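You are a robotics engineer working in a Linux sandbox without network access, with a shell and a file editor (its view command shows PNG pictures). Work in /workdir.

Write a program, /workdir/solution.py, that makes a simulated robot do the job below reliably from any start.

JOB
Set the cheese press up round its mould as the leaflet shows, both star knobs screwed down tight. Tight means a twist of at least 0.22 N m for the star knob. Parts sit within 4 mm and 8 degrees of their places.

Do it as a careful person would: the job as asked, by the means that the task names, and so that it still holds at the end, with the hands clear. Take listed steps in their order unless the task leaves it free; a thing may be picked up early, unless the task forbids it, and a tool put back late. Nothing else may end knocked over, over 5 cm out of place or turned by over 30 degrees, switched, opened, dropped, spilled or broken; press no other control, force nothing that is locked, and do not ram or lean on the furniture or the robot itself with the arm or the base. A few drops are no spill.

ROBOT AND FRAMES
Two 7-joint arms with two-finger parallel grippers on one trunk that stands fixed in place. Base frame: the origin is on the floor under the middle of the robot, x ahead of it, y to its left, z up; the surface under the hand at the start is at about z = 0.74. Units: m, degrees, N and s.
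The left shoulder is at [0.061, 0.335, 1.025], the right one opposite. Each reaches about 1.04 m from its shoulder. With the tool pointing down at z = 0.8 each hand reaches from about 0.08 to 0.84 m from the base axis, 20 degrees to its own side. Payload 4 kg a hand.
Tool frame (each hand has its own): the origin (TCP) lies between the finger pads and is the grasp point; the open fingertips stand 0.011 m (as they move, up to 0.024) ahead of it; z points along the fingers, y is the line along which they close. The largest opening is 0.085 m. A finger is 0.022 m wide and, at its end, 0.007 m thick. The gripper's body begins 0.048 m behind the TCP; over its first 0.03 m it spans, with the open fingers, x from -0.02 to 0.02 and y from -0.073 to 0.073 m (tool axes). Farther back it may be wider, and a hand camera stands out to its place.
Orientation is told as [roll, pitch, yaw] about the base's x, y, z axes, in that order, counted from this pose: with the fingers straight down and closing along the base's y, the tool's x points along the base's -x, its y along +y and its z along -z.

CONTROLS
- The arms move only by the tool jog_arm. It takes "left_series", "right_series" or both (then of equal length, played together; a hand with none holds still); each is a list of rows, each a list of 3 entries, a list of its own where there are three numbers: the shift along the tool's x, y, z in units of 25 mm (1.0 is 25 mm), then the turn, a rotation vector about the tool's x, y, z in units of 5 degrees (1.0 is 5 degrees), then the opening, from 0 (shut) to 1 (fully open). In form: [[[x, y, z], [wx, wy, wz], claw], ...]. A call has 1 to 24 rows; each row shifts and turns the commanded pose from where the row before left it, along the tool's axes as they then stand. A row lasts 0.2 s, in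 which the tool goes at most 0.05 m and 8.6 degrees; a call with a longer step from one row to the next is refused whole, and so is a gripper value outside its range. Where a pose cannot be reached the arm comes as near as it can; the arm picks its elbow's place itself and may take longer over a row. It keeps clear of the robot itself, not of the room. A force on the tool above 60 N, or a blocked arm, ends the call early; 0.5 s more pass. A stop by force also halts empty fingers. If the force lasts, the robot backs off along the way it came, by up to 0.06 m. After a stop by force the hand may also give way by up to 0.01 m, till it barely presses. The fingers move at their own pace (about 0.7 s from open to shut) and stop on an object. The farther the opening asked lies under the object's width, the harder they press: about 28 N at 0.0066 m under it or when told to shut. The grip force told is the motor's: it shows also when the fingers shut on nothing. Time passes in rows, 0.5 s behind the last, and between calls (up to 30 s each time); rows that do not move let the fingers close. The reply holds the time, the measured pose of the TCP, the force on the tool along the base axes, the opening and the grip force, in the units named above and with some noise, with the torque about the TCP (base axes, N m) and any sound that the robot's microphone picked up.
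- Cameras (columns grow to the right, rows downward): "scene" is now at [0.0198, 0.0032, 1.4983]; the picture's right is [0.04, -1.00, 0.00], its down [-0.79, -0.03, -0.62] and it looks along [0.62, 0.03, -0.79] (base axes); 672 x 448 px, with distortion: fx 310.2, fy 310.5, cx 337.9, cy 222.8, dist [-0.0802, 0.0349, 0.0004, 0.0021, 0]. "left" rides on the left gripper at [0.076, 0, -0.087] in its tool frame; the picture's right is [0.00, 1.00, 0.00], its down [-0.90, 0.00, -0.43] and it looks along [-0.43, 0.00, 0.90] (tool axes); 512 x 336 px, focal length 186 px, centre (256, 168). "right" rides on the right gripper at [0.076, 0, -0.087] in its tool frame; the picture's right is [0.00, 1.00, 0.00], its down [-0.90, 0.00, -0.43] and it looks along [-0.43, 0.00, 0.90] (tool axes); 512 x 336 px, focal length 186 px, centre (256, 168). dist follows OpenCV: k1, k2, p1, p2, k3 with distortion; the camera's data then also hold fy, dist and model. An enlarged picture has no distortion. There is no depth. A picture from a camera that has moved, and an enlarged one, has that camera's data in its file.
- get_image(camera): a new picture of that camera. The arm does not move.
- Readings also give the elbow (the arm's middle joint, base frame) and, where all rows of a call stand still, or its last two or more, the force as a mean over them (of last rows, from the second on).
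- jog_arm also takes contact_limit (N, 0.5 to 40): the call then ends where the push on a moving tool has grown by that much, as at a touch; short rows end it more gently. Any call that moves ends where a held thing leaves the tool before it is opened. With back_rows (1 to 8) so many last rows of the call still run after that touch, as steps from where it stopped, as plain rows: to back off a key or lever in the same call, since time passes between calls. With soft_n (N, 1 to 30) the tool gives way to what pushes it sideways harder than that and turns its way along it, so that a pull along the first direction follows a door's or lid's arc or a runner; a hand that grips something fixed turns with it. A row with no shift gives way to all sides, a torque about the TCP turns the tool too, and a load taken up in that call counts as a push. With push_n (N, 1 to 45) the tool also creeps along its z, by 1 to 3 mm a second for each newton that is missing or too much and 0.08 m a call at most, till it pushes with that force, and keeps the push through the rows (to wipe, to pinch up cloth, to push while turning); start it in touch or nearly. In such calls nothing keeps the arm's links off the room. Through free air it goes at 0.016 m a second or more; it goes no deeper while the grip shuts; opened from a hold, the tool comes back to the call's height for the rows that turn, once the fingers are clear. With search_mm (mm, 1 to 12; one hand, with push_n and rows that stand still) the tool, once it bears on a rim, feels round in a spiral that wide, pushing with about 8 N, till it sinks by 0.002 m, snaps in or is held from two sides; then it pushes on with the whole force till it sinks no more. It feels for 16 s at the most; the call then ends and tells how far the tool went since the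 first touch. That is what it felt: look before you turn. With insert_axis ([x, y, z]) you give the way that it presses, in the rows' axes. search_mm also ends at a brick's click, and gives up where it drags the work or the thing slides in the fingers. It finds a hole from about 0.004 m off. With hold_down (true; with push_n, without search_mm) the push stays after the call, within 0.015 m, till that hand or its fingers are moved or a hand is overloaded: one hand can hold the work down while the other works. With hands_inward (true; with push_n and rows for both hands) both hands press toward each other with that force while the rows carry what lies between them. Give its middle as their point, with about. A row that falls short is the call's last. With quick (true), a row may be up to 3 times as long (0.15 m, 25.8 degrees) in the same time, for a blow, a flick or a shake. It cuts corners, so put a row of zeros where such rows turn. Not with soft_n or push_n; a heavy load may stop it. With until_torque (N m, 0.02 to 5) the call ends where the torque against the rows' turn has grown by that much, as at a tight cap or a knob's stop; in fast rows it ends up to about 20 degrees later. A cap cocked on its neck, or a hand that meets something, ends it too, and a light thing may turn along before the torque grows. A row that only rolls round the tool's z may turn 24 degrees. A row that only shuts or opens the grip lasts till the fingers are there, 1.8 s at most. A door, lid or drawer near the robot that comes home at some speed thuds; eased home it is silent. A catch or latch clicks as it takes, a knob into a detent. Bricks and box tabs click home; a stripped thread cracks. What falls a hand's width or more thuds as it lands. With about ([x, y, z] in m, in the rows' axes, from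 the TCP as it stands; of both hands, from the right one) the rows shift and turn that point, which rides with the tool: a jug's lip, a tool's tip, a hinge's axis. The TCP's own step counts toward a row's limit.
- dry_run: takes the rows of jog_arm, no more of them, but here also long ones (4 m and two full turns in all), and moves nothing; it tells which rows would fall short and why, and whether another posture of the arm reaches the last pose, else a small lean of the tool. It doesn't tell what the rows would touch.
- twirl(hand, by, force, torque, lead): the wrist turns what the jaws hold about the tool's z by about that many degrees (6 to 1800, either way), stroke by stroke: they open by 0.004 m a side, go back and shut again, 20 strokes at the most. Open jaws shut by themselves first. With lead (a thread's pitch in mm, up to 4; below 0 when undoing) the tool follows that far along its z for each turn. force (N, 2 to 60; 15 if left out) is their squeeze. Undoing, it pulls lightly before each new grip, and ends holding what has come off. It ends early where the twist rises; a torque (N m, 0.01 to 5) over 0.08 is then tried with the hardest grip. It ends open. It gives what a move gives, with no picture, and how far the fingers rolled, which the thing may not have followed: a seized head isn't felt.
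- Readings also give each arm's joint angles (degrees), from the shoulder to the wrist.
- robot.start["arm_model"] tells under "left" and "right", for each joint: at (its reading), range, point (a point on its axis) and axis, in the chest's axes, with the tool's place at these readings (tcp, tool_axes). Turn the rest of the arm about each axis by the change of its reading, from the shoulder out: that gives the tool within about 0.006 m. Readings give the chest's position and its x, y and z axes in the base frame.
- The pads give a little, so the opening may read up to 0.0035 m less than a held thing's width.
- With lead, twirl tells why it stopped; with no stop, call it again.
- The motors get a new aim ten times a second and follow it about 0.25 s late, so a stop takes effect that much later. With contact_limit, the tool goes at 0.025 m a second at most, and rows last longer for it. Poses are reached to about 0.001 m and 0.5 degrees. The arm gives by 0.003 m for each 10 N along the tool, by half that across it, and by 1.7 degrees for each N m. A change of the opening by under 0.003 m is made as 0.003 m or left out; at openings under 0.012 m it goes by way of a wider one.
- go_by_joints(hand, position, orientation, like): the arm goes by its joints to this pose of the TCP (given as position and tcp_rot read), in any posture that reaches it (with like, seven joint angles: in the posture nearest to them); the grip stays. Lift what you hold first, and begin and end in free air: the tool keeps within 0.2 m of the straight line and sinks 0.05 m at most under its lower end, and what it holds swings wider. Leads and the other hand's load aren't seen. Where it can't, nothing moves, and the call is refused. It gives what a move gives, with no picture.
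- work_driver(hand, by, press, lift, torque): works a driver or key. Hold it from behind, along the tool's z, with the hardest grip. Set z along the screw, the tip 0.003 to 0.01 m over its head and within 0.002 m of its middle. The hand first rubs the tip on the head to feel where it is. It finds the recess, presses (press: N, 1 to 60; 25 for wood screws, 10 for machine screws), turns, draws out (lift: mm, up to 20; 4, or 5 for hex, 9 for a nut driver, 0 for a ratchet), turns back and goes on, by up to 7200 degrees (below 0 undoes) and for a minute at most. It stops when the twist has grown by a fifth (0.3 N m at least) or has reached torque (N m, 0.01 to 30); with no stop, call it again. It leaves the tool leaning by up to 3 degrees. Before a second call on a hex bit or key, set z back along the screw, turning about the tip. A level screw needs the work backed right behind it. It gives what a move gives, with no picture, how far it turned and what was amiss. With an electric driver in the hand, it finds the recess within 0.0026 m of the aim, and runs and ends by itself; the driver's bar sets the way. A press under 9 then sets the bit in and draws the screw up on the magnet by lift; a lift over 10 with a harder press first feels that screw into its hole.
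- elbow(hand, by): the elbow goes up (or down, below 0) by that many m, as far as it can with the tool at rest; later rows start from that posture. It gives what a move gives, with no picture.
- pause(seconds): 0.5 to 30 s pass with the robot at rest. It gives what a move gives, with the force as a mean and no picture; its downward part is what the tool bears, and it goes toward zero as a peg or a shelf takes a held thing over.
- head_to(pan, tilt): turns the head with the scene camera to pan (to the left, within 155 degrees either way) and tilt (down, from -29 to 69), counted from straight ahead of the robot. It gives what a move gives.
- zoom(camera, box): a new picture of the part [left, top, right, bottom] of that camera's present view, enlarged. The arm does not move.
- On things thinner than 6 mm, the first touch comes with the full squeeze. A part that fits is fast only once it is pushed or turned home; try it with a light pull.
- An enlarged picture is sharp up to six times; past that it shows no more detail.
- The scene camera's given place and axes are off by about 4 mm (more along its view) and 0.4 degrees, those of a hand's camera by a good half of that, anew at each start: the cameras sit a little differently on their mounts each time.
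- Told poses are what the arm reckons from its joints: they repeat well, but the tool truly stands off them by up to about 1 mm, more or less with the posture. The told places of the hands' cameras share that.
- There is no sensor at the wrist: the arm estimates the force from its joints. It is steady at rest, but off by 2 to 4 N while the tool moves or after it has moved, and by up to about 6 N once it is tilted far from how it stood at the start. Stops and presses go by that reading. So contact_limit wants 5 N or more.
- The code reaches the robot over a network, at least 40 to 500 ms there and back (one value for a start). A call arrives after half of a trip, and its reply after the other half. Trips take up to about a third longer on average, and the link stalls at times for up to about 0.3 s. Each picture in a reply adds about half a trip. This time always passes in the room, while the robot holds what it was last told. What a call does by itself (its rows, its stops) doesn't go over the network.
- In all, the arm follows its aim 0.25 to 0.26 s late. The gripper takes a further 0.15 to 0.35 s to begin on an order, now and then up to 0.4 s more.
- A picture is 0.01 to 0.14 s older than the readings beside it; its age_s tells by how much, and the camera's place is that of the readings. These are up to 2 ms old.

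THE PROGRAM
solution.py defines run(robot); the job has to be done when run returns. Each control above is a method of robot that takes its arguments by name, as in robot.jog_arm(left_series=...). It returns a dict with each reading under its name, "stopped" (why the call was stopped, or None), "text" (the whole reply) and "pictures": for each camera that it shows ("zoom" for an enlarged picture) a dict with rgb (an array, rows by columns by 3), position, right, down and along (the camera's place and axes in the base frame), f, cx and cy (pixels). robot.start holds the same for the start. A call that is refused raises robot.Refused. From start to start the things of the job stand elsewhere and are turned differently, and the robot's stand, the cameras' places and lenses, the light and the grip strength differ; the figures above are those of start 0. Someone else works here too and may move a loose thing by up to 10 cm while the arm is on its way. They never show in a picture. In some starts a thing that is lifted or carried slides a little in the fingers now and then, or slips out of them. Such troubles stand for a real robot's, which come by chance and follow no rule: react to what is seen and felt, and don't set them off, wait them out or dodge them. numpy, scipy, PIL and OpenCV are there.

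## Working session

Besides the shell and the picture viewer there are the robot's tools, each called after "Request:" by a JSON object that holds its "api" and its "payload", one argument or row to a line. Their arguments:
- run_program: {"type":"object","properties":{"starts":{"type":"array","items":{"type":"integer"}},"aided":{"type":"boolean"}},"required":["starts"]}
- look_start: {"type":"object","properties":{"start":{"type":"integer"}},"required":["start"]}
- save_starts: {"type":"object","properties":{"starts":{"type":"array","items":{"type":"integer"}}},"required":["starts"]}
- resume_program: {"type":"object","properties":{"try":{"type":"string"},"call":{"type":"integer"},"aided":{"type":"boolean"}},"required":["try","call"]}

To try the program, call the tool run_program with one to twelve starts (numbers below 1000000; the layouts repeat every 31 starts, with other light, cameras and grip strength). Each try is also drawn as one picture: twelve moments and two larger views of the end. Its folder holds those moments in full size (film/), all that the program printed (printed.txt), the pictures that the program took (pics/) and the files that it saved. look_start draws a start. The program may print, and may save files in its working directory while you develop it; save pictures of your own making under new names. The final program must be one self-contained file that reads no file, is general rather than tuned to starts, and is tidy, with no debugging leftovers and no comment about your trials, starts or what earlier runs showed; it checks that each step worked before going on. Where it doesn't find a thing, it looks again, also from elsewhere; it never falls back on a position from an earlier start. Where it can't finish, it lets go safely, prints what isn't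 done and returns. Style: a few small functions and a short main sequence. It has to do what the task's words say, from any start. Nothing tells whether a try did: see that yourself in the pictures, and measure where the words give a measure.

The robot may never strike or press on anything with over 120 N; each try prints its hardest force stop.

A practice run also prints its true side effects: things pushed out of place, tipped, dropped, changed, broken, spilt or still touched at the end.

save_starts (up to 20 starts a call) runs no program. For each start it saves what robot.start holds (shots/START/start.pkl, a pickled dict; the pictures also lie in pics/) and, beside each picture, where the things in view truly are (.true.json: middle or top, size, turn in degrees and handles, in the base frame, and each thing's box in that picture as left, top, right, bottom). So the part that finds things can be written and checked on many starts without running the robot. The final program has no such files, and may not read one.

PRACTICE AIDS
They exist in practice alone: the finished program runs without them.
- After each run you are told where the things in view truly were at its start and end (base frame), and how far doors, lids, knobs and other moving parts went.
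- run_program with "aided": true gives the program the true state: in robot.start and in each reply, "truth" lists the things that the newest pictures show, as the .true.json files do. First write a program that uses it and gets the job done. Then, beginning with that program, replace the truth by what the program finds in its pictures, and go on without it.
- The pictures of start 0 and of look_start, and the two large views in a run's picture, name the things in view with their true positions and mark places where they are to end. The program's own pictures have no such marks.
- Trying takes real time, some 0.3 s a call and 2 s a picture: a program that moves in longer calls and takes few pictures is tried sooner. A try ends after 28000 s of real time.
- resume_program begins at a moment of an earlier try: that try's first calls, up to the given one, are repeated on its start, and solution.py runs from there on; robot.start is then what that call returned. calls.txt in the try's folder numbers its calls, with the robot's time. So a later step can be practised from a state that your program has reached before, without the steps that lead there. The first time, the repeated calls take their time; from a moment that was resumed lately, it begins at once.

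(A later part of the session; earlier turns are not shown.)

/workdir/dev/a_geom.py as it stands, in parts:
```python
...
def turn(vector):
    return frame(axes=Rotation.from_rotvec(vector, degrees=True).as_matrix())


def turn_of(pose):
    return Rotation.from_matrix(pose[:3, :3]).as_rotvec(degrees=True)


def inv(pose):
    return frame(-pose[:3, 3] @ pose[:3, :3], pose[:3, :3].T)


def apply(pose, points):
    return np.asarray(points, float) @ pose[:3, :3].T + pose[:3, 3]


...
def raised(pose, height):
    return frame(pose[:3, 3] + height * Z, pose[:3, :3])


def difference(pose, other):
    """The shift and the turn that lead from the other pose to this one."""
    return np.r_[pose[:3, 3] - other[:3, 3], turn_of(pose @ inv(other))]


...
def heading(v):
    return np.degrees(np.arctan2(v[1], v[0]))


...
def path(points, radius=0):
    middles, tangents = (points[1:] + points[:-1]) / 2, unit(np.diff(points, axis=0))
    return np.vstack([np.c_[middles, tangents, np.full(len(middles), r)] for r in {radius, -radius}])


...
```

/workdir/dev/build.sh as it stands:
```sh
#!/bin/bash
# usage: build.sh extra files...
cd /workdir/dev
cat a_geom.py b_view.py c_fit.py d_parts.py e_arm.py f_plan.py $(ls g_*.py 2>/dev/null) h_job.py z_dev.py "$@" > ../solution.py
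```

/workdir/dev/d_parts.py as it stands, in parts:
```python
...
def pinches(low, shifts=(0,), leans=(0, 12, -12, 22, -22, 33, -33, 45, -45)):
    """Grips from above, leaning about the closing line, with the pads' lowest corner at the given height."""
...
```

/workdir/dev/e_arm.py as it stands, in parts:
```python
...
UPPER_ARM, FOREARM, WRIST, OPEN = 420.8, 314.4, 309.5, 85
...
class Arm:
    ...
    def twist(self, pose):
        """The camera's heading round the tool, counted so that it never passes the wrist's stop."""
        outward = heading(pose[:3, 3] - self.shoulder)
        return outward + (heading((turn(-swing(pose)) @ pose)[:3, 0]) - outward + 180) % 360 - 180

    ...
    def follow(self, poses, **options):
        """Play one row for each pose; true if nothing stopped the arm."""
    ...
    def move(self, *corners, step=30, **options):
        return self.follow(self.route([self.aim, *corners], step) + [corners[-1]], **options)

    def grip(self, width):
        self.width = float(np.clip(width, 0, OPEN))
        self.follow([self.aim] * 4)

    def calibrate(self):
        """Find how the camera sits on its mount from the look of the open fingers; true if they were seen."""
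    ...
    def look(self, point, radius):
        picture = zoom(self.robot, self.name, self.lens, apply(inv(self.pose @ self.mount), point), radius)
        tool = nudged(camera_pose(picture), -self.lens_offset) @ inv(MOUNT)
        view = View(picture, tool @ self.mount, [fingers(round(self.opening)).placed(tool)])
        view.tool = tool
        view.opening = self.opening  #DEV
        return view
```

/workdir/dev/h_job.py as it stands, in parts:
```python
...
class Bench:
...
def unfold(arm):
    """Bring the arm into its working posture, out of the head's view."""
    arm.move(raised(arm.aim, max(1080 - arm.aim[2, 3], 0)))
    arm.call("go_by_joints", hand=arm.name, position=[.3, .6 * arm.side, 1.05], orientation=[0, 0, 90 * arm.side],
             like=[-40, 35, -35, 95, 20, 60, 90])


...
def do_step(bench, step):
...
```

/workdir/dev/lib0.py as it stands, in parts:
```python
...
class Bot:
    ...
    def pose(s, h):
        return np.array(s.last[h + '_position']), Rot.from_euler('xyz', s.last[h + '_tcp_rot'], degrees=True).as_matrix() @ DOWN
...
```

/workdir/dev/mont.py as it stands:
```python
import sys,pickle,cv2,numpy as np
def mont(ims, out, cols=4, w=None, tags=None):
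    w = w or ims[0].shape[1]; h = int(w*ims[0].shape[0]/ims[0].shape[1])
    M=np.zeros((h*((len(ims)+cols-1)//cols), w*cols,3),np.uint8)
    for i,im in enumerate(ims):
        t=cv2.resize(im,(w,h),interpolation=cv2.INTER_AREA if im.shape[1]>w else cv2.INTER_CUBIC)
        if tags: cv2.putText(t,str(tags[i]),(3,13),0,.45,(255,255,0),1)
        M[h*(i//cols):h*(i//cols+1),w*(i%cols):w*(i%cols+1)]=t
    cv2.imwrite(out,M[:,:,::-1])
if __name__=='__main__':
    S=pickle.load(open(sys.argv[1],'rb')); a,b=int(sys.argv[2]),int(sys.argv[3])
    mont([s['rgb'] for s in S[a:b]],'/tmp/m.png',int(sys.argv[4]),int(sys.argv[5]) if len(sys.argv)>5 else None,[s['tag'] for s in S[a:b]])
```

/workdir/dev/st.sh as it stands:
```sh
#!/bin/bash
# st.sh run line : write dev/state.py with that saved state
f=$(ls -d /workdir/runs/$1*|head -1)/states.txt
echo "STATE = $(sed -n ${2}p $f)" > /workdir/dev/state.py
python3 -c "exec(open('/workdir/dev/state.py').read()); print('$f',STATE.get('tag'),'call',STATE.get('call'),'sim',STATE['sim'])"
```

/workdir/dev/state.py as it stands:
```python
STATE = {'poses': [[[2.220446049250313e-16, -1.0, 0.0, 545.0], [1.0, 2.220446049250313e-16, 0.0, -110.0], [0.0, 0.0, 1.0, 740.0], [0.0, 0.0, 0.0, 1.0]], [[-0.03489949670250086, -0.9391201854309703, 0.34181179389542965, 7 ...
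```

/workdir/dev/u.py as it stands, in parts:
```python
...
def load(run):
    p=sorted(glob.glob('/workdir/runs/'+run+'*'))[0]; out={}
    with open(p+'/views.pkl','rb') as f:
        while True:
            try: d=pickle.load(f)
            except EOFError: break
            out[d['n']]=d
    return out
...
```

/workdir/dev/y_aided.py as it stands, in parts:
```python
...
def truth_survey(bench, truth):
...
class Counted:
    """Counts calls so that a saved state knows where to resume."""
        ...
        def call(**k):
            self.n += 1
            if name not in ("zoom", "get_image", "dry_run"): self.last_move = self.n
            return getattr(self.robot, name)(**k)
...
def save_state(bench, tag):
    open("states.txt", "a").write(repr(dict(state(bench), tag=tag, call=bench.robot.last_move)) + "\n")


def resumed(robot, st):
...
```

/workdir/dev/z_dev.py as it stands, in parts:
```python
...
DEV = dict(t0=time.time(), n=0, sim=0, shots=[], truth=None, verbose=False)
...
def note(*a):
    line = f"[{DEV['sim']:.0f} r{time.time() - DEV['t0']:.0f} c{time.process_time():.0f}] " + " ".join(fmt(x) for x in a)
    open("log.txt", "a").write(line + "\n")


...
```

Request:
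{"api": "resume_program", "payload": {
  "try": "011_start10",
  "call": 321,
  "aided": true
}}

```text
start 10: the program ran to its end; ended at 782 s after 35 calls; force stops 0; side effects: press knob1 is still touched; picture: runs/017_start10/film.png
truly, at the start (base frame, m): cheese press base middle [0.585, -0.11, 0.834], turned -90.0 degrees; whey tray middle [0.62, 0.075, 0.76], turned -90.0 degrees; filled cheese mould middle [0.63, -0.295, 0.775], turned -90.0 degrees; blue follower disc middle [0.601, -0.399, 0.766], turned -26.0 degrees; pusher block middle [0.644, 0.269, 0.767], turned -75.0 degrees; pale pressure bar middle [0.483, -0.11, 0.765], turned -90.0 degrees; red gauge pin middle [0.54, -0.3, 0.782], turned -90.0 degrees; spring cup middle [0.541, -0.259, 0.755], turned 173.0 degrees; steel spring middle [0.489, 0.12, 0.765], turned 50.0 degrees; spring cup middle [0.407, -0.26, 0.755], turned 15.0 degrees; steel spring middle [0.64, -0.478, 0.765], turned 56.0 degrees; dark top bar middle [0.43, -0.11, 0.764], turned -90.0 degrees; star knob middle [0.423, 0.129, 0.759], turned -174.0 degrees; star knob middle [0.549, -0.48, 0.759], turned 46.0 degrees; grey parts board middle [0.545, -0.11, 0.752], turned -90.0 degrees; cheese press leaflet middle [0.823, -0.132, 0.873], turned -88.0 degrees
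truly, at the end (base frame, m): cheese press base middle [0.585, -0.11, 0.834], turned -90.0 degrees; whey tray middle [0.584, -0.109, 0.781], turned -1.0 degrees; filled cheese mould middle [0.583, -0.109, 0.8], turned -45.0 degrees; blue follower disc middle [0.582, -0.11, 0.821], turned -15.0 degrees; pusher block middle [0.583, -0.11, 0.83], turned -85.0 degrees; pale pressure bar middle [0.483, -0.11, 0.765], turned -90.0 degrees; red gauge pin middle [0.54, -0.3, 0.782], turned -90.0 degrees; spring cup middle [0.585, -0.028, 0.782], turned 15.0 degrees; steel spring middle [0.585, -0.027, 0.796], turned 0.0 degrees; spring cup middle [0.585, -0.193, 0.782], turned 45.0 degrees; steel spring middle [0.558, -0.279, 0.761], turned 161.0 degrees; dark top bar middle [0.585, -0.11, 0.853], turned -90.0 degrees; star knob middle [0.571, -0.021, 0.956], turned -120.0 degrees; star knob middle [0.549, -0.48, 0.759], turned 46.0 degrees; grey parts board middle [0.545, -0.11, 0.752], turned -90.0 degrees; cheese press leaflet middle [0.823, -0.132, 0.873], turned -88.0 degrees
```

View /workdir/runs/017_start10/film.png

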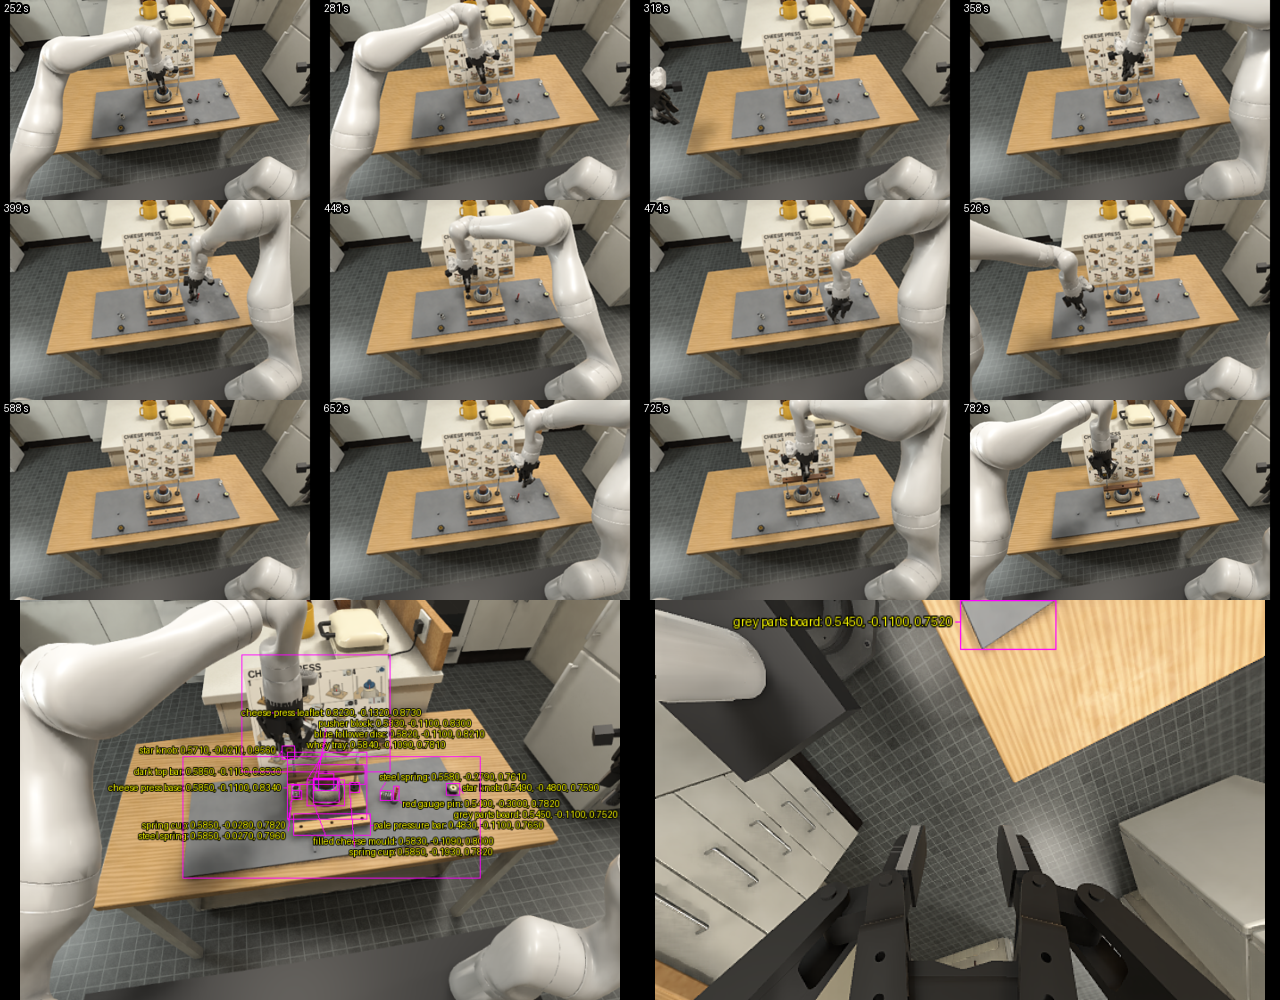

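```bash
cd /workdir; cat runs/017_start10/log.txt | cut -c1-200; wc -l runs/017_start10/calls.txt runs/011_start10/calls.txt; sed -n 150,190p runs/017_start10/calls.txt | cut -c1-150
```

```text
[0 r515 c1] plan dark bar 0.10 (right 0.00 90.00 90.07)
[710 r522 c2] inspect dark bar 0.60 [ 428.53 -111.04  758.51] [ 0.68 -0.55 -0.11]
[710 r523 c2] plan dark bar 0.10 (right 0.00 89.89 90.07)
[714 r526 c2] check dark bar 0.80 [ 0.27 -0.63 -0.97 -0.27  0.01  0.28]
[720 r534 c2] grip dark bar 28.00 [0.9 0.8 0.8] [ 0.37  0.24 -1.2   0.3  -0.    0.11]
[725 r546 c3] held dark bar 0.61 [ 0.48  0.02 -0.81  0.07 -1.05 -0.05] 28.00
[725 r550 c5] host base 0.60 [ 0.13 -0.56 -0.    0.    0.   -0.01] [-0.56 -0.13 -0.  ]
[732 r556 c5] above [-0.08  0.08  0.72 -0.15 -0.13 -0.01]
[737 r563 c5] lowered [ 0.12  0.58 -0.98 -0.15 -0.03 -0.01] [1.1 0.2 0.5] [0.7 0.8 0.8] [-0.27  0.28  0.04]
[742 r569 c5] seated dark bar 0.23 [ 2.88 -1.29 -3.97 -0.37  0.03  0.54] [ -0.78  -3.01 139.55] 0.51
[742 r569 c5] plan knob 0.94 (left 0.00 -114.00 -29.94)
[762 r584 c7] inspect knob 0.58 [422.49 128.78 750.92] [-0.18 -0.39 30.19]
[762 r584 c7] plan knob 0.85 (left 0.00 -83.81 -29.94)
[768 r589 c8] check knob 0.59 [-0.31  0.27  0.27 -0.29  0.06  0.05]
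[774 r596 c8] grip knob 33.90 [-0.8 -1.4  0.1] [ 0.61  0.52 -0.51  0.22 -0.18  0.01]
[779 r606 c9] held knob 0.70 [ 1.02  0.05 -1.04 -0.16  0.85  0.06] 33.90
[779 r611 c11] host base 0.56 [ 0.35  0.8  -0.    0.    0.   -0.13] [ 0.8  -0.35 -0.  ]
[779 r611 c11] goal [[0.8664211704401157, -0.49918307666204936, -0.011428533912556813, 583.3972097595064], [-0.4990958652120776, -0.8664922851257493, 0.009717877636842343, -27.50589297942809], [-0.014
  356 runs/017_start10/calls.txt
  345 runs/011_start10/calls.txt
  701 total
150 302.0 s pause
151 303.1 s jog_arm
152 304.4 s pause
153 305.5 s jog_arm
154 306.9 s pause
155 308.0 s jog_arm
156 309.4 s pause
157 317.6 s jog_arm
158 320.9 s jog_arm
159 326.8 s jog_arm
160 327.9 s jog_arm
161 328.3 s zoom
162 332.3 s jog_arm
163 332.6 s zoom
164 339.9 s jog_arm
165 342.8 s jog_arm
166 344.1 s jog_arm
167 345.4 s jog_arm
168 346.7 s jog_arm
169 348.0 s jog_arm
170 350.6 s jog_arm
171 352.7 s jog_arm
172 355.6 s jog_arm
173 356.0 s zoom
174 356.6 s zoom
175 357.4 s zoom
176 358.0 s zoom
177 360.9 s jog_arm
178 362.3 s jog_arm
179 363.7 s jog_arm
180 364.9 s jog_arm
181 366.2 s jog_arm
182 371.8 s jog_arm
183 374.5 s jog_arm
184 377.0 s jog_arm
185 379.7 s jog_arm
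186 380.1 s zoom
187 388.8 s jog_arm
188 389.2 s zoom
189 395.8 s jog_arm
190 399.1 s jog_arm
```

```bash
cd /workdir
cat >> dev/y_aided.py <<'E'


def aided_bench(robot):
    robot = Counted(robot)
    bench = Bench(robot)
    for arm in bench.arms: arm.calibrate(); unfold(arm)
    T = robot.get_image(camera="scene")["truth"]
    T = list(T) + [t for t in robot.start["truth"] if not any(u["name"] == t["name"] and np.allclose(u["centre"], t["centre"], atol=.005) for u in T)]
    truth_survey(bench, T)
    return bench
E
cat > dev/x5.py <<'E'


def run(robot):
    bench = aided_bench(robot)
    step = bench.steps[11]
    step.part.grips = pinches(6, leans=(0,))
    do_step(bench, step)
    arm = bench.working
    goal = arm.goal
    save_state(bench, "hover")
    note("goal", goal.tolist())
    arm.move(raised(goal, 20), raised(goal, 5), step=12)
    arm.follow([raised(goal, h) for h in np.arange(4, -16, -1.)], contact_limit=6)
    note("lowered", difference(arm.pose, goal), arm.force, arm.moment)
    save_state(bench, "lowered")
    arm.look(apply(arm.pose, (0, 0, 15)), 35)
    for k in range(3):
        arm.load = None
        r = arm.call("twirl", hand=arm.name, by=720, force=15, torque=.26, lead=2)
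        note("twirl", difference(arm.pose, goal), arm.force, arm.moment, arm.opening, r["text"])
        arm.look(apply(arm.pose, (0, 0, 15)), 35)
        T = bench.robot.get_image(camera="scene")["truth"]
        note([(t["name"], t["centre"], t["yaw"]) for t in T if "knob" in t["name"] or "base" in t["name"]])
E
dev/build.sh y_aided.py x5.py
```

```text
(no output)
```

Request:
{"api": "run_program", "payload": {
  "starts": [41],
  "aided": true
}}

```text
start 41: the program ran to its end; ended at 252 s after 35 calls; force stops 0; side effects: none; picture: runs/018_start41/film.png
truly, at the start (base frame, m): cheese press base middle [0.585, -0.11, 0.834], turned -90.0 degrees; whey tray middle [0.62, 0.075, 0.76], turned -90.0 degrees; filled cheese mould middle [0.63, -0.295, 0.775], turned -90.0 degrees; blue follower disc middle [0.601, -0.399, 0.766], turned -26.0 degrees; pusher block middle [0.644, 0.269, 0.767], turned -75.0 degrees; pale pressure bar middle [0.483, -0.11, 0.765], turned -90.0 degrees; red gauge pin middle [0.54, -0.3, 0.782], turned -90.0 degrees; spring cup middle [0.541, -0.259, 0.755], turned 173.0 degrees; steel spring middle [0.489, 0.12, 0.765], turned 50.0 degrees; spring cup middle [0.407, -0.26, 0.755], turned 15.0 degrees; steel spring middle [0.64, -0.478, 0.765], turned 56.0 degrees; dark top bar middle [0.43, -0.11, 0.764], turned -90.0 degrees; star knob middle [0.423, 0.129, 0.759], turned -174.0 degrees; star knob middle [0.549, -0.48, 0.759], turned 46.0 degrees; grey parts board middle [0.545, -0.11, 0.752], turned -90.0 degrees
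truly, at the end (base frame, m): cheese press base middle [0.586, -0.105, 0.834], turned -93.0 degrees; whey tray middle [0.62, 0.075, 0.76], turned -90.0 degrees; filled cheese mould middle [0.63, -0.295, 0.775], turned -90.0 degrees; blue follower disc middle [0.601, -0.399, 0.766], turned -26.0 degrees; pusher block middle [0.644, 0.269, 0.767], turned -75.0 degrees; pale pressure bar middle [0.483, -0.11, 0.765], turned -90.0 degrees; red gauge pin middle [0.54, -0.3, 0.782], turned -90.0 degrees; spring cup middle [0.541, -0.259, 0.755], turned 173.0 degrees; steel spring middle [0.489, 0.12, 0.765], turned 50.0 degrees; spring cup middle [0.407, -0.26, 0.755], turned 15.0 degrees; steel spring middle [0.64, -0.478, 0.765], turned 56.0 degrees; dark top bar middle [0.43, -0.11, 0.764], turned -90.0 degrees; star knob middle [0.59, -0.023, 0.916], turned 177.0 degrees; star knob middle [0.549, -0.48, 0.759], turned 46.0 degrees; grey parts board middle [0.545, -0.11, 0.752], turned -90.0 degrees; cheese press leaflet middle [0.823, -0.132, 0.873], turned -88.0 degrees
```

```bash
cd /workdir; cat runs/018_start41/log.txt | cut -c1-1300; ls runs/018_start41/pics | head -40
```

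```text
[0 r1 c1] calibrated left 0.91 [-0.81 -0.02 -0.17  0.13  0.06 -0.03]
[7 r8 c1] calibrated right 0.91 [ 1.25 -0.48 -1.16 -0.07  0.   -0.03]
[24 r19 c1] plan knob 0.95 (left 0.00 -114.00 -90.00)
[34 r29 c3] inspect knob 0.57 [423.16 128.8  751.67] [ 0.19  0.59 30.25]
[34 r29 c3] plan knob 0.86 (left 0.00 -83.74 -90.00)
[38 r33 c3] check knob 0.63 [ 0.2   0.25  1.36 -0.04  0.13 -0.03]
[43 r39 c3] grip knob 33.80 [-0.7 -0.3  0.8] [ 0.84  0.    0.39 -0.1  -0.01  0.14]
[48 r48 c4] held knob 0.71 [ 0.34  0.02 -0.27  0.36  0.17  0.28] 33.80
[48 r52 c6] host base 0.66 [ 0.48  0.49 -0.01  0.01 -0.01  0.11] [ 0.49 -0.48 -0.01]
[48 r52 c6] goal [[-9.440629879295177e-06, -0.9999806761607822, -0.00621668849946379, 585.4509817560468], [-0.9999953877957942, -9.440629878606541e-06, 0.0030371529453669015, -26.92265963728774], [-0.0030371529453668993, 0.006216688499463791, -0.9999760639565765, 946.3378910627804], [0.0, 0.0, 0.0, 1.0]]
[56 r62 c6]   STOP left jog_arm stopped in row 13 (left hand): the force on the tool changed by as much as was asked; the comma [585.3 -27.4 944. ] [-0.5 -0.7  0.8]
[56 r62 c6] lowered [-0.15 -0.48 -2.34  0.23  0.04  0.1 ] [-0.5 -0.7  0.8] [-0.13  0.14  0.27]
[116 r183 c6] twirl [ 2.45  0.82 -4.34  0.23  0.84  0.1 ] [-0.7  1.3 -0.1] [-0.46  0.1   0.13] 51.30 time_s: 116.1
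left_position: [0.5879, -0.0261, 0.942]
left_tcp_rot: [1.2, -0.4, 90.1]
left_contact_force: [-0.7, 1.3, -0.1]
left_mean force: [-1.08, 1.71, 0.25]
left_moment: [-0.46, 0.1, 0.13]
left_opening: 0.0513
left_grasp_force: 0.2
left_joint angles: [27.7, 53.2, -18.3, 43.7, 14.1, 85.9, 49.7]
left_elbow: [0.3601, 0.179, 1.279]
right_position: [0.3001, -0.5995, 1.0498]
right_tcp_rot: [-0.1, 0.0, -90.1]
right_contact_force: [-0.4, 0.6, 1.1]
right_mean force: [-0.41, 0.55, 0.92]
right_moment: [-0.13, -0.06, 0.14]
right_opening: 0.0851
right_grasp_force: 0.1
right_joint angles: [-80.5, 10.9, -38.5, 96.3, 7.1, 75.3, 130.7]
right_elbow: [0.066, -0.406, 1.4391]
chest position: [-0.0001, 0.0, 1.0248]
chest axes: [[1.0, 0.0, 0.0], [0.0, 1.0, 0.0], [0.0, 0.0, 1.0]]
head pan, tilt: [-5.9, 52.6]
fingers rolled: 720.0
strokes: 6
[116 r184 c6] [('cheese press base', [0.586, -0.108, 0.834], -91.0), ('star knob', [0.587, -0.026, 0.921], 179.0), ('star knob', [0.549, -0.48, 0.759], 46.0)]
[179 r302 c6] twirl [ 3.35  1.72 -7.64  0.32  1.54  0.11] [ 0.2  0.7 -1.1] [-0.22  0.2   0.1 ] 51.30 time_s: 179.3
left_position: [0.5888, -0.0252, 0.9387]
left_tcp_rot: [1.9, -0.5, 90.1]
left_contact_force: [0.2, 0.7, -1.1]
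left_mean force: [0.03, 1.21, -0.71]
left_moment: [-0.22, 0.2, 0.1]
left_opening: 0.0513
left_grasp_force: 0.0
left_joint angles: [28.8, 53.5, -14.4, 42.9, 10.8, 86.4, 51.4]
left_elbow: [0.358, 0.1719, 1.276]
right_position: [0.3001, -0.5995, 1.0498]
right_tcp_rot: [-0.1, 0.0, -90.1]
right_contact_force: [0.0, -2.2, -0.1]
right_mean force: [-0.07, -2.13, -0.1]
right_moment: [0.41, 0.06, 0.15]
right_opening: 0.0851
right_grasp_force: 0.1
right_joint angles: [-80.5, 10.9, -38.3, 96.3, 7.0, 75.3, 130.7]
right_elbow: [0.066, -0.406, 1.4391]
chest position: [-0.0001, 0.0, 1.0248]
chest axes: [[1.0, 0.0, 0.0], [0.0, 1.0, 0.0], [0.0, 0.0, 1.0]]
head pan, tilt: [-5.9, 52.6]
fingers rolled: 720.0
strokes: 6
[179 r303 c6] [('cheese press base', [0.586, -0.107, 0.834], -92.0), ('star knob', [0.588, -0.025, 0.918], 179.0), ('star knob', [0.549, -0.48, 0.759], 46.0)]
[252 r440 c7]   STOP left twirl the twist at the wrist rose to the torque asked for [590.  -22.8 936.8] [0.5 1.1 1. ]
[252 r440 c7] twirl [ 4.55  4.12 -9.54  1.35  0.61 53.  ] [0.5 1.1 1. ] [0.03 0.25 0.02] 50.90 time_s: 251.6
left_position: [0.59, -0.0228, 0.9368]
left_tcp_rot: [0.3, -1.6, 143.0]
left_contact_force: [0.5, 1.1, 1.0]
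left_mean force: [0.74, 0.97, 0.84]
left_moment: [0.03, 0.25, 0.02]
left_opening: 0.0509
left_grasp_force: 0.0
left_joint angles: [32.3, 52.5, -3.4, 44.1, 2.4, 85.1, 2.3]
left_elbow: [0.3449, 0.157, 1.281]
right_position: [0.3001, -0.5995, 1.0498]
right_tcp_rot: [-0.1, 0.0, -90.1]
right_contact_force: [-3.4, 1.0, 0.7]
right_mean force: [-3.4, 0.89, 0.79]
right_moment: [-0.13, -0.43, 0.04]
right_opening: 0.0851
right_grasp_force: 0.0
right_joint angles: [-80.4, 10.9, -38.2, 96.3, 7.0, 75.3, 130.7]
right_elbow: [0.0661, -0.4051, 1.439]
chest position: [-0.0001, 0.0, 1.0248]
chest axes: [[1.0, 0.0, 0.0], [0.0, 1.0, 0.0], [0.0, 0.0, 1.0]]
head pan, tilt: [-5.9, 52.6]
fingers rolled: 694.0
strokes: 7
stopped: the twist at the wrist rose to the torque asked for
[252 r441 c7] [('cheese press base', [0.586, -0.105, 0.834], -93.0), ('star knob', [0.59, -0.023, 0.916], 177.0), ('star knob', [0.549, -0.48, 0.759], 46.0)]
000_left.json
000_left.png
000_right.json
000_right.png
000_scene.json
000_scene.png
001_zoom.json
001_zoom.png
002_zoom.json
002_zoom.png
006_zoom.json
006_zoom.png
007_zoom.json
007_zoom.png
011_scene.json
011_scene.png
015_zoom.json
015_zoom.png
017_zoom.json
017_zoom.png
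020_zoom.json
020_zoom.png
026_zoom.json
026_zoom.png
027_zoom.json
027_zoom.png
028_zoom.json
028_zoom.png
032_zoom.json
032_zoom.png
035_zoom.json
035_zoom.png
036_scene.json
036_scene.png
039_zoom.json
039_zoom.png
040_scene.json
040_scene.png
043_zoom.json
043_zoom.png
```

```bash
cd /workdir; ls runs/018_start41/pics | tail -12; cat runs/018_start41/printed.txt | head; ls runs/018_start41; python3 - <<'E'
import sys,cv2
sys.path.insert(0,'/workdir/dev')
from mont import mont
F=['032','035','039','043']
mont([cv2.imread(f'/workdir/runs/018_start41/pics/{f}_zoom.png')[:,:,::-1] for f in F],'/tmp/m.png',2,640,F)
E
cat runs/018_start41/pics/040_scene.json | head -c 600; ls shots/0; python3 -c "
import json;d=json.load(open('/workdir/shots/0/'+[f for f in __import__('os').listdir('/workdir/shots/0') if 'scene' in f and 'true' in f][0]));print([t for t in (d if isinstance(d,list) else d['things']) if 'knob' in t['name']])"
```

```text
035_zoom.json
035_zoom.png
036_scene.json
036_scene.png
039_zoom.json
039_zoom.png
040_scene.json
040_scene.png
043_zoom.json
043_zoom.png
044_scene.json
044_scene.png
calls.txt
film
film.png
log.txt
pics
printed.txt
solution.py
states.txt
v001_see_knob.jpg
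v002_see_knob.jpg
v003_check_knob.jpg
v004_held_knob.jpg
v005_host_base.jpg
v006_host_base.jpg
views.pkl
{"position": [0.0189, -0.0077, 1.4976], "right": [-0.1025, -0.9947, 0.0], "down": [-0.7897, 0.0814, -0.608], "along": [0.6048, -0.0624, -0.7939], "f": 363.7, "cx": 337.9, "cy": 222.8, "fy": 364.1, "dist": [-0.0802, 0.0349, 0.0004, 0.0021, 0], "model": "radial", "age_s": 0.036}pics
start.pklTraceback (most recent call last):
  File "<string>", line 2, in <module>
    import json;d=json.load(open('/workdir/shots/0/'+[f for f in __import__('os').listdir('/workdir/shots/0') if 'scene' in f and 'true' in f][0]));print([t for t in (d if isinstance(d,list) else d['things']) if 'knob' in t['name']])
                                                     ~~~~~~~~~~~~~~~~~~~~~~~~~~~~~~~~~~~~~~~~~~~~~~~~~~~~~~~~~~~~~~~~~~~~~~~~~~~~~~~~~~~~~~~~~^^^
IndexError: list index out of range
```

View /tmp/m.png

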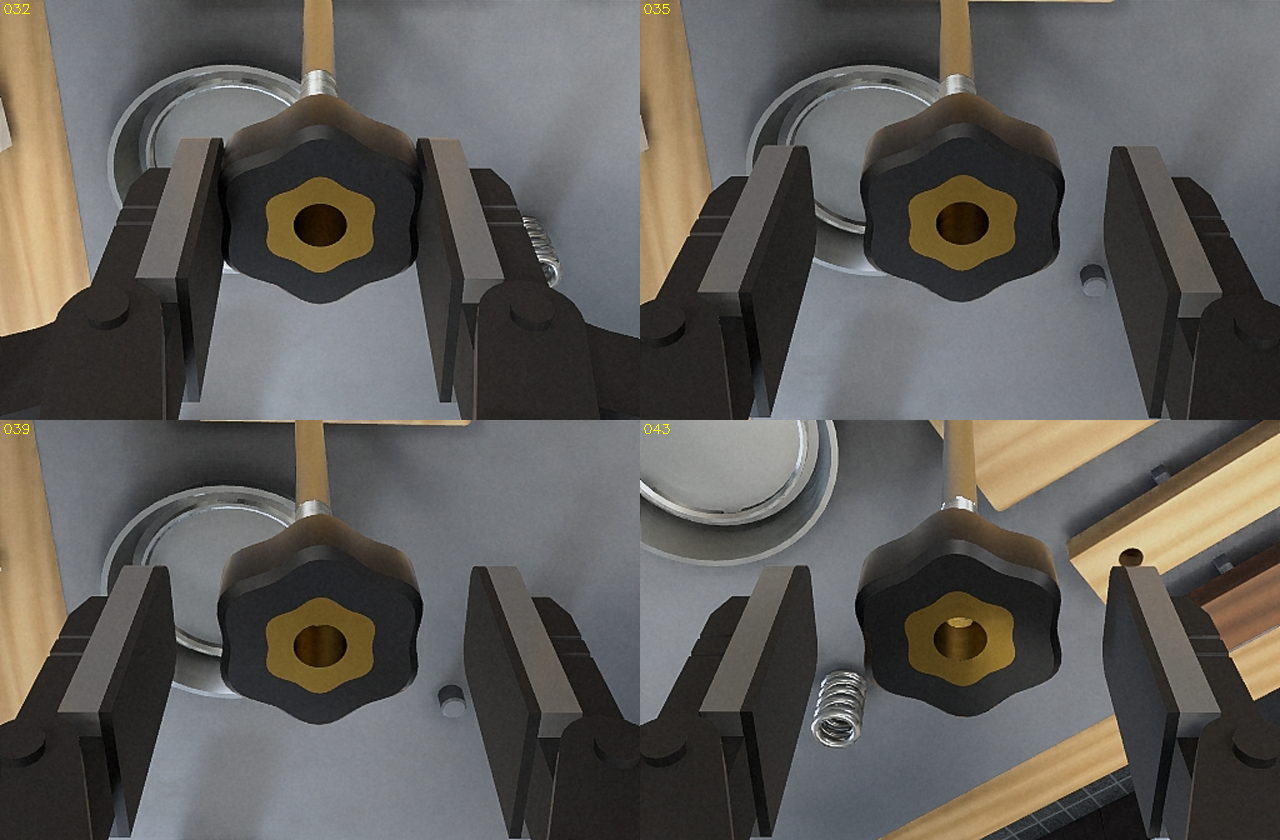

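```bash
cd /workdir; cat > dev/x2.py <<'E'


def roll(arm, by, per=24, **options):
    n = int(np.ceil(abs(by) / per))
    rows = [[[0, 0, 0], [0, 0, by / n / 5], arm.width / OPEN]] * n
    before, aim = arm.pose, arm.aim
    out = None
    for i in range(0, n, 24):
        r = arm.call("jog_arm", **{arm.name + "_series": rows[i:i + 24]}, **options)
        if r["stopped"]: return False
    arm.aim = aim @ turn(by * Z)
    return True


def run(robot):
    bench = resumed(robot, STATE)
    arm = bench.working
    arm.load = None
    axis = arm.pose.copy()
    note("start", arm.pose, arm.twist(arm.pose), heading(arm.pose[:3, 3] - arm.shoulder))
    assert roll(arm, 60)
    arm.grip(45)
    assert roll(arm, -240)
    start = arm.aim
    for k in range(22):
        arm.follow([start])
        arm.grip(25)
        m0, f0 = arm.moment, arm.force
        ok = roll(arm, 240, until_torque=.35)
        m1, f1, op = arm.moment, arm.force, arm.opening
        rolled = turn_of(inv(start) @ arm.pose)[2] % 360
        d = arm.pose[:3, 3] - axis[:3, 3]
        arm.grip(45)
        m2 = arm.moment
        T = bench.robot.get_image(camera="left")["truth"] if k % 3 == 2 or not ok else []
        note(k, ok, rolled, "Mz", m0[2], m1[2], m2[2], "F", f0, f1, d, op, [(t["centre"], t["yaw"]) for t in T if "knob" in t["name"] and t["centre"][2] > .8 or "base" in t["name"]])
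        roll(arm, -round(rolled / 60) * 60 if ok else -rolled)
        start = raised(start, -1.25 * rolled / 360)
        if not ok:
            start = start @ turn((rolled % 60 - 60 * (rolled % 60 > 30)) * Z)
            DEV["stops"] = DEV.get("stops", 0) + 1
            if DEV["stops"] > 2: break
E
dev/st.sh 018 2; dev/build.sh y_aided.py state.py x2.py
```

```text
/workdir/runs/018_start41/states.txt lowered call 25 sim 55.5
```

Request:
{"api": "resume_program", "payload": {
  "try": "018_start41",
  "call": 25,
  "aided": true
}}

```text
start 41: the program crashed; ended at 184 s after 52 calls; force stops 0; side effects: none; picture: runs/019_start41/film.png
truly, at the start (base frame, m): cheese press base middle [0.585, -0.11, 0.834], turned -90.0 degrees; whey tray middle [0.62, 0.075, 0.76], turned -90.0 degrees; filled cheese mould middle [0.63, -0.295, 0.775], turned -90.0 degrees; blue follower disc middle [0.601, -0.399, 0.766], turned -26.0 degrees; pusher block middle [0.644, 0.269, 0.767], turned -75.0 degrees; pale pressure bar middle [0.483, -0.11, 0.765], turned -90.0 degrees; red gauge pin middle [0.54, -0.3, 0.782], turned -90.0 degrees; spring cup middle [0.541, -0.259, 0.755], turned 173.0 degrees; steel spring middle [0.489, 0.12, 0.765], turned 50.0 degrees; spring cup middle [0.407, -0.26, 0.755], turned 15.0 degrees; steel spring middle [0.64, -0.478, 0.765], turned 56.0 degrees; dark top bar middle [0.43, -0.11, 0.764], turned -90.0 degrees; star knob middle [0.423, 0.129, 0.759], turned -174.0 degrees; star knob middle [0.549, -0.48, 0.759], turned 46.0 degrees; grey parts board middle [0.545, -0.11, 0.752], turned -90.0 degrees
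truly, at the end (base frame, m): cheese press base middle [0.572, -0.108, 0.834], turned -99.0 degrees; whey tray middle [0.62, 0.075, 0.76], turned -90.0 degrees; filled cheese mould middle [0.63, -0.295, 0.775], turned -90.0 degrees; blue follower disc middle [0.601, -0.399, 0.766], turned -26.0 degrees; pusher block middle [0.644, 0.269, 0.767], turned -75.0 degrees; pale pressure bar middle [0.482, -0.11, 0.765], turned -91.0 degrees; red gauge pin middle [0.54, -0.3, 0.782], turned -90.0 degrees; spring cup middle [0.541, -0.259, 0.755], turned 173.0 degrees; steel spring middle [0.489, 0.12, 0.765], turned 50.0 degrees; spring cup middle [0.407, -0.26, 0.755], turned 15.0 degrees; steel spring middle [0.64, -0.478, 0.765], turned 56.0 degrees; dark top bar middle [0.43, -0.11, 0.764], turned -90.0 degrees; star knob middle [0.585, -0.027, 0.916], turned 173.0 degrees; star knob middle [0.549, -0.48, 0.759], turned 46.0 degrees; grey parts board middle [0.545, -0.11, 0.752], turned -90.0 degrees; cheese press leaflet middle [0.823, -0.132, 0.873], turned -88.0 degrees
Traceback (most recent call last):
  File "solution.py", line 1177, in run
    arm.follow([start])
    ~~~~~~~~~~^^^^^^^^^
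  File "solution.py", line 588, in follow
    if self.call("jog_arm", **{self.name + "_series": rows}, **options)["stopped"]:
       ~~~~~~~~~^^^^^^^^^^^^^^^^^^^^^^^^^^^^^^^^^^^^^^^^^^^^^^^^^^^^^^^
  File "solution.py", line 543, in call
    reply = getattr(self.robot, control)(**arguments)
  File "solution.py", line 1120, in call
    return getattr(self.robot, name)(**k)
           ~~~~~~~~~~~~~~~~~~~~~~~~~^^^^^
Refused: row 1 steps farther than a row can; nothing moved
```

```bash
cd /workdir; cat runs/019*/log.txt | cut -c1-260; cat runs/019*/printed.txt | tail
```

```text
[0 r48 c0] start [[  0.    -1.    -0.01 585.2 ]
 [ -1.    -0.     0.01 -27.6 ]
 [ -0.01   0.01  -1.   944.  ]
 [  0.     0.     0.     1.  ]] -89.90 -34.67
[72 r75 c0] 0 True 240.18 Mz 0.05 -0.06 0.01 F [-0.7 -0.4  0.1] [ 0.2  2.  -0.7] [ 0.5  1.3 -0.9] 32.70 []
[85 r96 c0] 1 True 240.08 Mz 0.17 -0.11 0.11 F [ 0.   0.7 -0.2] [-0.8  3.  -1. ] [ 0.5  0.6 -1.1] 33.10 []
[100 r124 c0] 2 True 239.79 Mz -0.01 0.12 0.09 F [-2.2  1.6 -0.8] [ 0.2 -0.3 -0.6] [ 0.1  0.5 -2.2] 33.80 [([0.584, -0.109, 0.834], -91.0), ([0.585, -0.027, 0.92], 122.0)]
[113 r147 c0] 3 True 240.28 Mz 0.04 0.12 0.17 F [ 0.5  1.6 -0.6] [-0.4  1.   0.1] [ 0.5  0.3 -2.9] 32.30 []
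[126 r168 c0] 4 True 240.18 Mz 0.07 0.02 0.19 F [-1.1 -0.2  0.7] [0.  1.6 0.7] [ 1.2  0.7 -4.2] 33.40 []
[139 r190 c0] 5 True 240.08 Mz 0.15 0.15 0.04 F [1.9 0.8 0.5] [-1.3  3.2  0. ] [ 1.1  0.4 -4.3] 33.80 [([0.584, -0.109, 0.834], -91.0), ([0.585, -0.027, 0.918], 124.0)]
[154 r217 c0] 6 True 239.88 Mz 0.03 0.10 0.19 F [ 0.6 -0.9  0.7] [-0.7  1.8 -0.1] [ 0.7 -0.3 -5.1] 32.30 []
[167 r239 c1] 7 True 239.98 Mz 0.07 0.08 0.03 F [-0.8  0.8  0.7] [-0.3  1.5 -0.8] [ 0.3 -0.1 -6.5] 33.40 []
[178 r260 c1]   STOP left jog_arm stopped in row 9 (left hand): the torque grew by the amount asked; the commanded pose is now th [584.1 -28.8 937.3] [0.2 0.5 0.9]
[180 r264 c1] 8 False 205.08 Mz 0.05 -0.31 0.00 F [1.3 1.1 0.3] [0.2 0.5 0.9] [-1.1 -1.2 -6.7] 32.30 [([0.572, -0.108, 0.834], -99.0), ([0.585, -0.027, 0.916], 173.0)]
    reply = getattr(self.robot, control)(**arguments)
  File "solution.py", line 1120, in call
    return getattr(self.robot, name)(**k)
           ~~~~~~~~~~~~~~~~~~~~~~~~~^^^^^
           ~~~~~~~~~~~~^^
Refused: row 1 steps farther than a row can; nothing moved
```

```bash
cd /workdir; tail -14 runs/019*/calls.txt
cat > dev/x2.py <<'E'


def roll(arm, by, per=24, **options):
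    n = int(np.ceil(abs(by) / per))
    rows = [[[0, 0, 0], [0, 0, by / n / 5], arm.width / OPEN]] * n
    aim = arm.aim
    for i in range(0, n, 24):
        r = arm.call("jog_arm", **{arm.name + "_series": rows[i:i + 24]}, **options)
        extra = [l for l in r["text"].split("\n") if not l.startswith(("left_", "right_", "chest", "head", "time_s"))]
        if extra: note("   TEXT", extra)
        if r["stopped"]: return False
    arm.aim = aim @ turn(by * Z)
    return True


def run(robot):
    bench = resumed(robot, STATE)
    arm = bench.working
    arm.load = None
    axis = arm.pose.copy()
    def tell(tag):
        T = bench.robot.get_image(camera="left")["truth"]
        note(tag, "roll", -heading(arm.pose[:3, 0]), "M", arm.moment, "F", arm.force, arm.pose[:3, 3], arm.opening, [(t["centre"], t["yaw"]) for t in T if "knob" in t["name"] and t["centre"][2] > .8 or "base" in t["name"]])
        return T
    arm.width = 45
    note([t for t in tell("start") if "knob" in t["name"]])
    arm.grip(25); tell("gripped")
    roll(arm, 168); tell("near")
    arm.follow([arm.aim] * 3, push_n=25); tell("pushed")
    for limit in (.3, .3, .3, .5, .5, 1, 1):
        roll(arm, 48, 2, until_torque=limit, push_n=25); T = tell(f"limit {limit}")
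    note([t for t in T if "knob" in t["name"]])
E
dev/build.sh y_aided.py state.py x2.py
```

```text
63 151.6 s jog_arm
64 153.6 s jog_arm
65 157.8 s jog_arm
66 158.7 s jog_arm
67 160.4 s jog_arm
68 164.8 s jog_arm
69 166.6 s jog_arm
70 170.8 s jog_arm
71 171.6 s jog_arm
72 173.5 s jog_arm
73 178.0 s jog_arm
74 179.8 s jog_arm
75 179.9 s get_image
76 183.6 s jog_arm
```

Request:
{"api": "resume_program", "payload": {
  "try": "019_start41",
  "call": 71,
  "aided": true
}}

```text
start 41: the program ran to its end; ended at 200 s after 21 calls; force stops 0; side effects: press base is still touched; press knob1 is still touched; picture: runs/020_start41/film.png
truly, at the start (base frame, m): cheese press base middle [0.585, -0.11, 0.834], turned -90.0 degrees; whey tray middle [0.62, 0.075, 0.76], turned -90.0 degrees; filled cheese mould middle [0.63, -0.295, 0.775], turned -90.0 degrees; blue follower disc middle [0.601, -0.399, 0.766], turned -26.0 degrees; pusher block middle [0.644, 0.269, 0.767], turned -75.0 degrees; pale pressure bar middle [0.483, -0.11, 0.765], turned -90.0 degrees; red gauge pin middle [0.54, -0.3, 0.782], turned -90.0 degrees; spring cup middle [0.541, -0.259, 0.755], turned 173.0 degrees; steel spring middle [0.489, 0.12, 0.765], turned 50.0 degrees; spring cup middle [0.407, -0.26, 0.755], turned 15.0 degrees; steel spring middle [0.64, -0.478, 0.765], turned 56.0 degrees; dark top bar middle [0.43, -0.11, 0.764], turned -90.0 degrees; star knob middle [0.423, 0.129, 0.759], turned -174.0 degrees; star knob middle [0.549, -0.48, 0.759], turned 46.0 degrees; grey parts board middle [0.545, -0.11, 0.752], turned -90.0 degrees
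truly, at the end (base frame, m): cheese press base middle [0.586, -0.108, 0.834], turned -95.0 degrees; whey tray middle [0.62, 0.075, 0.76], turned -90.0 degrees; filled cheese mould middle [0.63, -0.295, 0.775], turned -90.0 degrees; blue follower disc middle [0.601, -0.399, 0.766], turned -26.0 degrees; pusher block middle [0.644, 0.269, 0.767], turned -75.0 degrees; pale pressure bar middle [0.483, -0.11, 0.765], turned -90.0 degrees; red gauge pin middle [0.54, -0.3, 0.782], turned -90.0 degrees; spring cup middle [0.541, -0.259, 0.755], turned 173.0 degrees; steel spring middle [0.489, 0.12, 0.765], turned 50.0 degrees; spring cup middle [0.407, -0.26, 0.755], turned 15.0 degrees; steel spring middle [0.64, -0.478, 0.765], turned 56.0 degrees; dark top bar middle [0.43, -0.11, 0.764], turned -90.0 degrees; star knob middle [0.593, -0.026, 0.916], turned 175.0 degrees; star knob middle [0.549, -0.48, 0.759], turned 46.0 degrees; grey parts board middle [0.545, -0.11, 0.752], turned -90.0 degrees; cheese press leaflet middle [0.823, -0.132, 0.873], turned -88.0 degrees
```

```bash
cd /workdir; cat runs/020*/log.txt | cut -c1-420; cat runs/020*/printed.txt | tail
```

```text
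[0 r208 c1] start roll -90.00 M [-0.16  0.25  0.06] F [ 0.   0.6 -0.3] [585.2 -27.9 937.8] 44.80 [([0.584, -0.109, 0.834], -91.0), ([0.585, -0.027, 0.916], 4.0)]
[0 r208 c1] [{'name': 'star knob', 'centre': [0.585, -0.027, 0.916], 'size': [0.034, 0.032, 0.019], 'yaw': 4.0, 'tilt': 0, 'foot_top_z': [0.907, 0.926]}, {'name': 'star knob', 'centre': [0.549, -0.48, 0.759], 'size': [0.034, 0.032, 0.019], 'yaw': 46.0, 'tilt': 0, 'foot_top_z': [0.75, 0.769]}]
[174 r213 c1] gripped roll -90.00 M [-0.19  0.23  0.15] F [1.  0.5 0. ] [585.4 -27.9 937.9] 33.80 [([0.584, -0.109, 0.834], -91.0), ([0.585, -0.027, 0.916], 4.0)]
[177 r222 c1]    TEXT ["left joints allow a turn about the tool's z of: [160.0, -210.0]"]
[177 r223 c1] near roll 77.60 M [-0.13 -0.1   0.2 ] F [-0.5  4.  -0.4] [586.9 -25.6 937.2] 33.80 [([0.585, -0.108, 0.834], -92.0), ([0.587, -0.026, 0.916], -163.0)]
[178 r227 c1]     OFF [ 1.67  1.4  -4.42  0.08 -0.81  0.1 ]
[178 r228 c1] pushed roll 77.90 M [-0.31  0.17 -0.02] F [-0.3  4.7 15.9] [586.9 -26.5 933.4] 33.80 [([0.585, -0.108, 0.834], -92.0), ([0.587, -0.026, 0.916], -163.0)]
[180 r234 c1]   STOP left jog_arm stopped in row 8 (left hand): the torque grew by the amount asked; the commanded pose is now th [587.  -28.6 916.3] [0.3 0.6 0.4]
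[180 r234 c1]    TEXT ["left joints allow a turn about the tool's z of: [140.0, -230.0]", 'stopped in row 8 (left hand): the torque grew by the amount asked; the commanded pose is now the measured one']
[180 r235 c1] limit 0.3 roll 90.90 M [0.05 0.31 0.21] F [0.3 0.6 0.4] [587.  -28.6 916.3] 31.90 [([0.585, -0.108, 0.834], -92.0), ([0.587, -0.026, 0.916], -164.0)]
[187 r253 c1]   STOP left jog_arm stopped in row 20 (left hand): the torque grew by the amount asked; the commanded pose is now t [586.3 -28.4 889. ] [-2.6  1.9  1.3]
[187 r253 c1]    TEXT ["left joints allow a turn about the tool's z of: [110.0, -280.0]", 'stopped in row 20 (left hand): the torque grew by the amount asked; the commanded pose is now the measured one']
[187 r254 c1] limit 0.3 roll 128.80 M [-0.06  0.45  0.07] F [-2.6  1.9  1.3] [586.3 -28.4 889. ] 33.40 [([0.585, -0.108, 0.834], -92.0), ([0.587, -0.026, 0.916], 178.0)]
[188 r257 c1]   STOP left jog_arm stopped in row 3 (left hand): the torque grew by the amount asked; the commanded pose is now th [587.4 -28.3 889. ] [0.  0.3 0.5]
[188 r257 c1]    TEXT ["left joints allow a turn about the tool's z of: [110.0, -280.0]", 'stopped in row 3 (left hand): the torque grew by the amount asked; the commanded pose is now the measured one']
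[188 r257 c1] limit 0.3 roll 130.40 M [-0.03  0.11  0.12] F [0.  0.3 0.5] [587.4 -28.3 889. ] 33.40 [([0.586, -0.108, 0.834], -92.0), ([0.589, -0.026, 0.916], 178.0)]
[190 r261 c1]   STOP left jog_arm stopped in row 3 (left hand): the torque grew by the amount asked; the commanded pose is now th [587.3 -28.4 888.9] [-0.5  1.  -1.5]
[190 r261 c1]    TEXT ["left joints allow a turn about the tool's z of: [100.0, -290.0]", 'stopped in row 3 (left hand): the torque grew by the amount asked; the commanded pose is now the measured one']
[190 r262 c1] limit 0.5 roll 133.90 M [-0.14  0.24  0.25] F [-0.5  1.  -1.5] [587.3 -28.4 888.9] 33.80 [([0.585, -0.108, 0.834], -92.0), ([0.588, -0.026, 0.916], 178.0)]
[192 r268 c1]   STOP left jog_arm stopped in row 4 (left hand): the torque grew by the amount asked; the commanded pose is now th [589.1 -28.5 889.2] [-2.7  1.7 -0.5]
[192 r268 c1]    TEXT ["left joints allow a turn about the tool's z of: [100.0, -290.0]", 'stopped in row 4 (left hand): the torque grew by the amount asked; the commanded pose is now the measured one']
[192 r269 c1] limit 0.5 roll 139.00 M [-0.19  0.17  0.12] F [-2.7  1.7 -0.5] [589.1 -28.5 889.2] 35.00 [([0.586, -0.108, 0.834], -93.0), ([0.59, -0.026, 0.916], 177.0)]
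[194 r273 c1]   STOP left jog_arm stopped in row 4 (left hand): the torque grew by the amount asked; the commanded pose is now th [591.7 -28.5 889.1] [-4.   1.  -0.2]
[194 r273 c1]    TEXT ["left joints allow a turn about the tool's z of: [100.0, -300.0]", 'stopped in row 4 (left hand): the torque grew by the amount asked; the commanded pose is now the measured one']
[194 r274 c1] limit 1 roll 143.60 M [-0.18  0.11  0.04] F [-4.   1.  -0.2] [591.7 -28.5 889.1] 35.30 [([0.586, -0.108, 0.834], -94.0), ([0.593, -0.026, 0.916], 176.0)]
[200 r291 c1]    TEXT ["left joints allow a turn about the tool's z of: [50.0, -350.0]"]
[200 r292 c1] limit 1 roll -169.40 M [-0.28 -0.15  0.38] F [-4.   6.8 21.7] [595.9 -27.4 883.8] 40.70 [([0.586, -0.108, 0.834], -95.0), ([0.593, -0.026, 0.916], 175.0)]
[200 r292 c1] [{'name': 'star knob', 'centre': [0.593, -0.026, 0.916], 'size': [0.034, 0.032, 0.019], 'yaw': 175.0, 'tilt': 0, 'foot_top_z': [0.906, 0.925]}, {'name': 'star knob', 'centre': [0.549, -0.48, 0.759], 'size': [0.034, 0.032, 0.019], 'yaw': 46.0, 'tilt': 0, 'foot_top_z': [0.75, 0.769]}]
```

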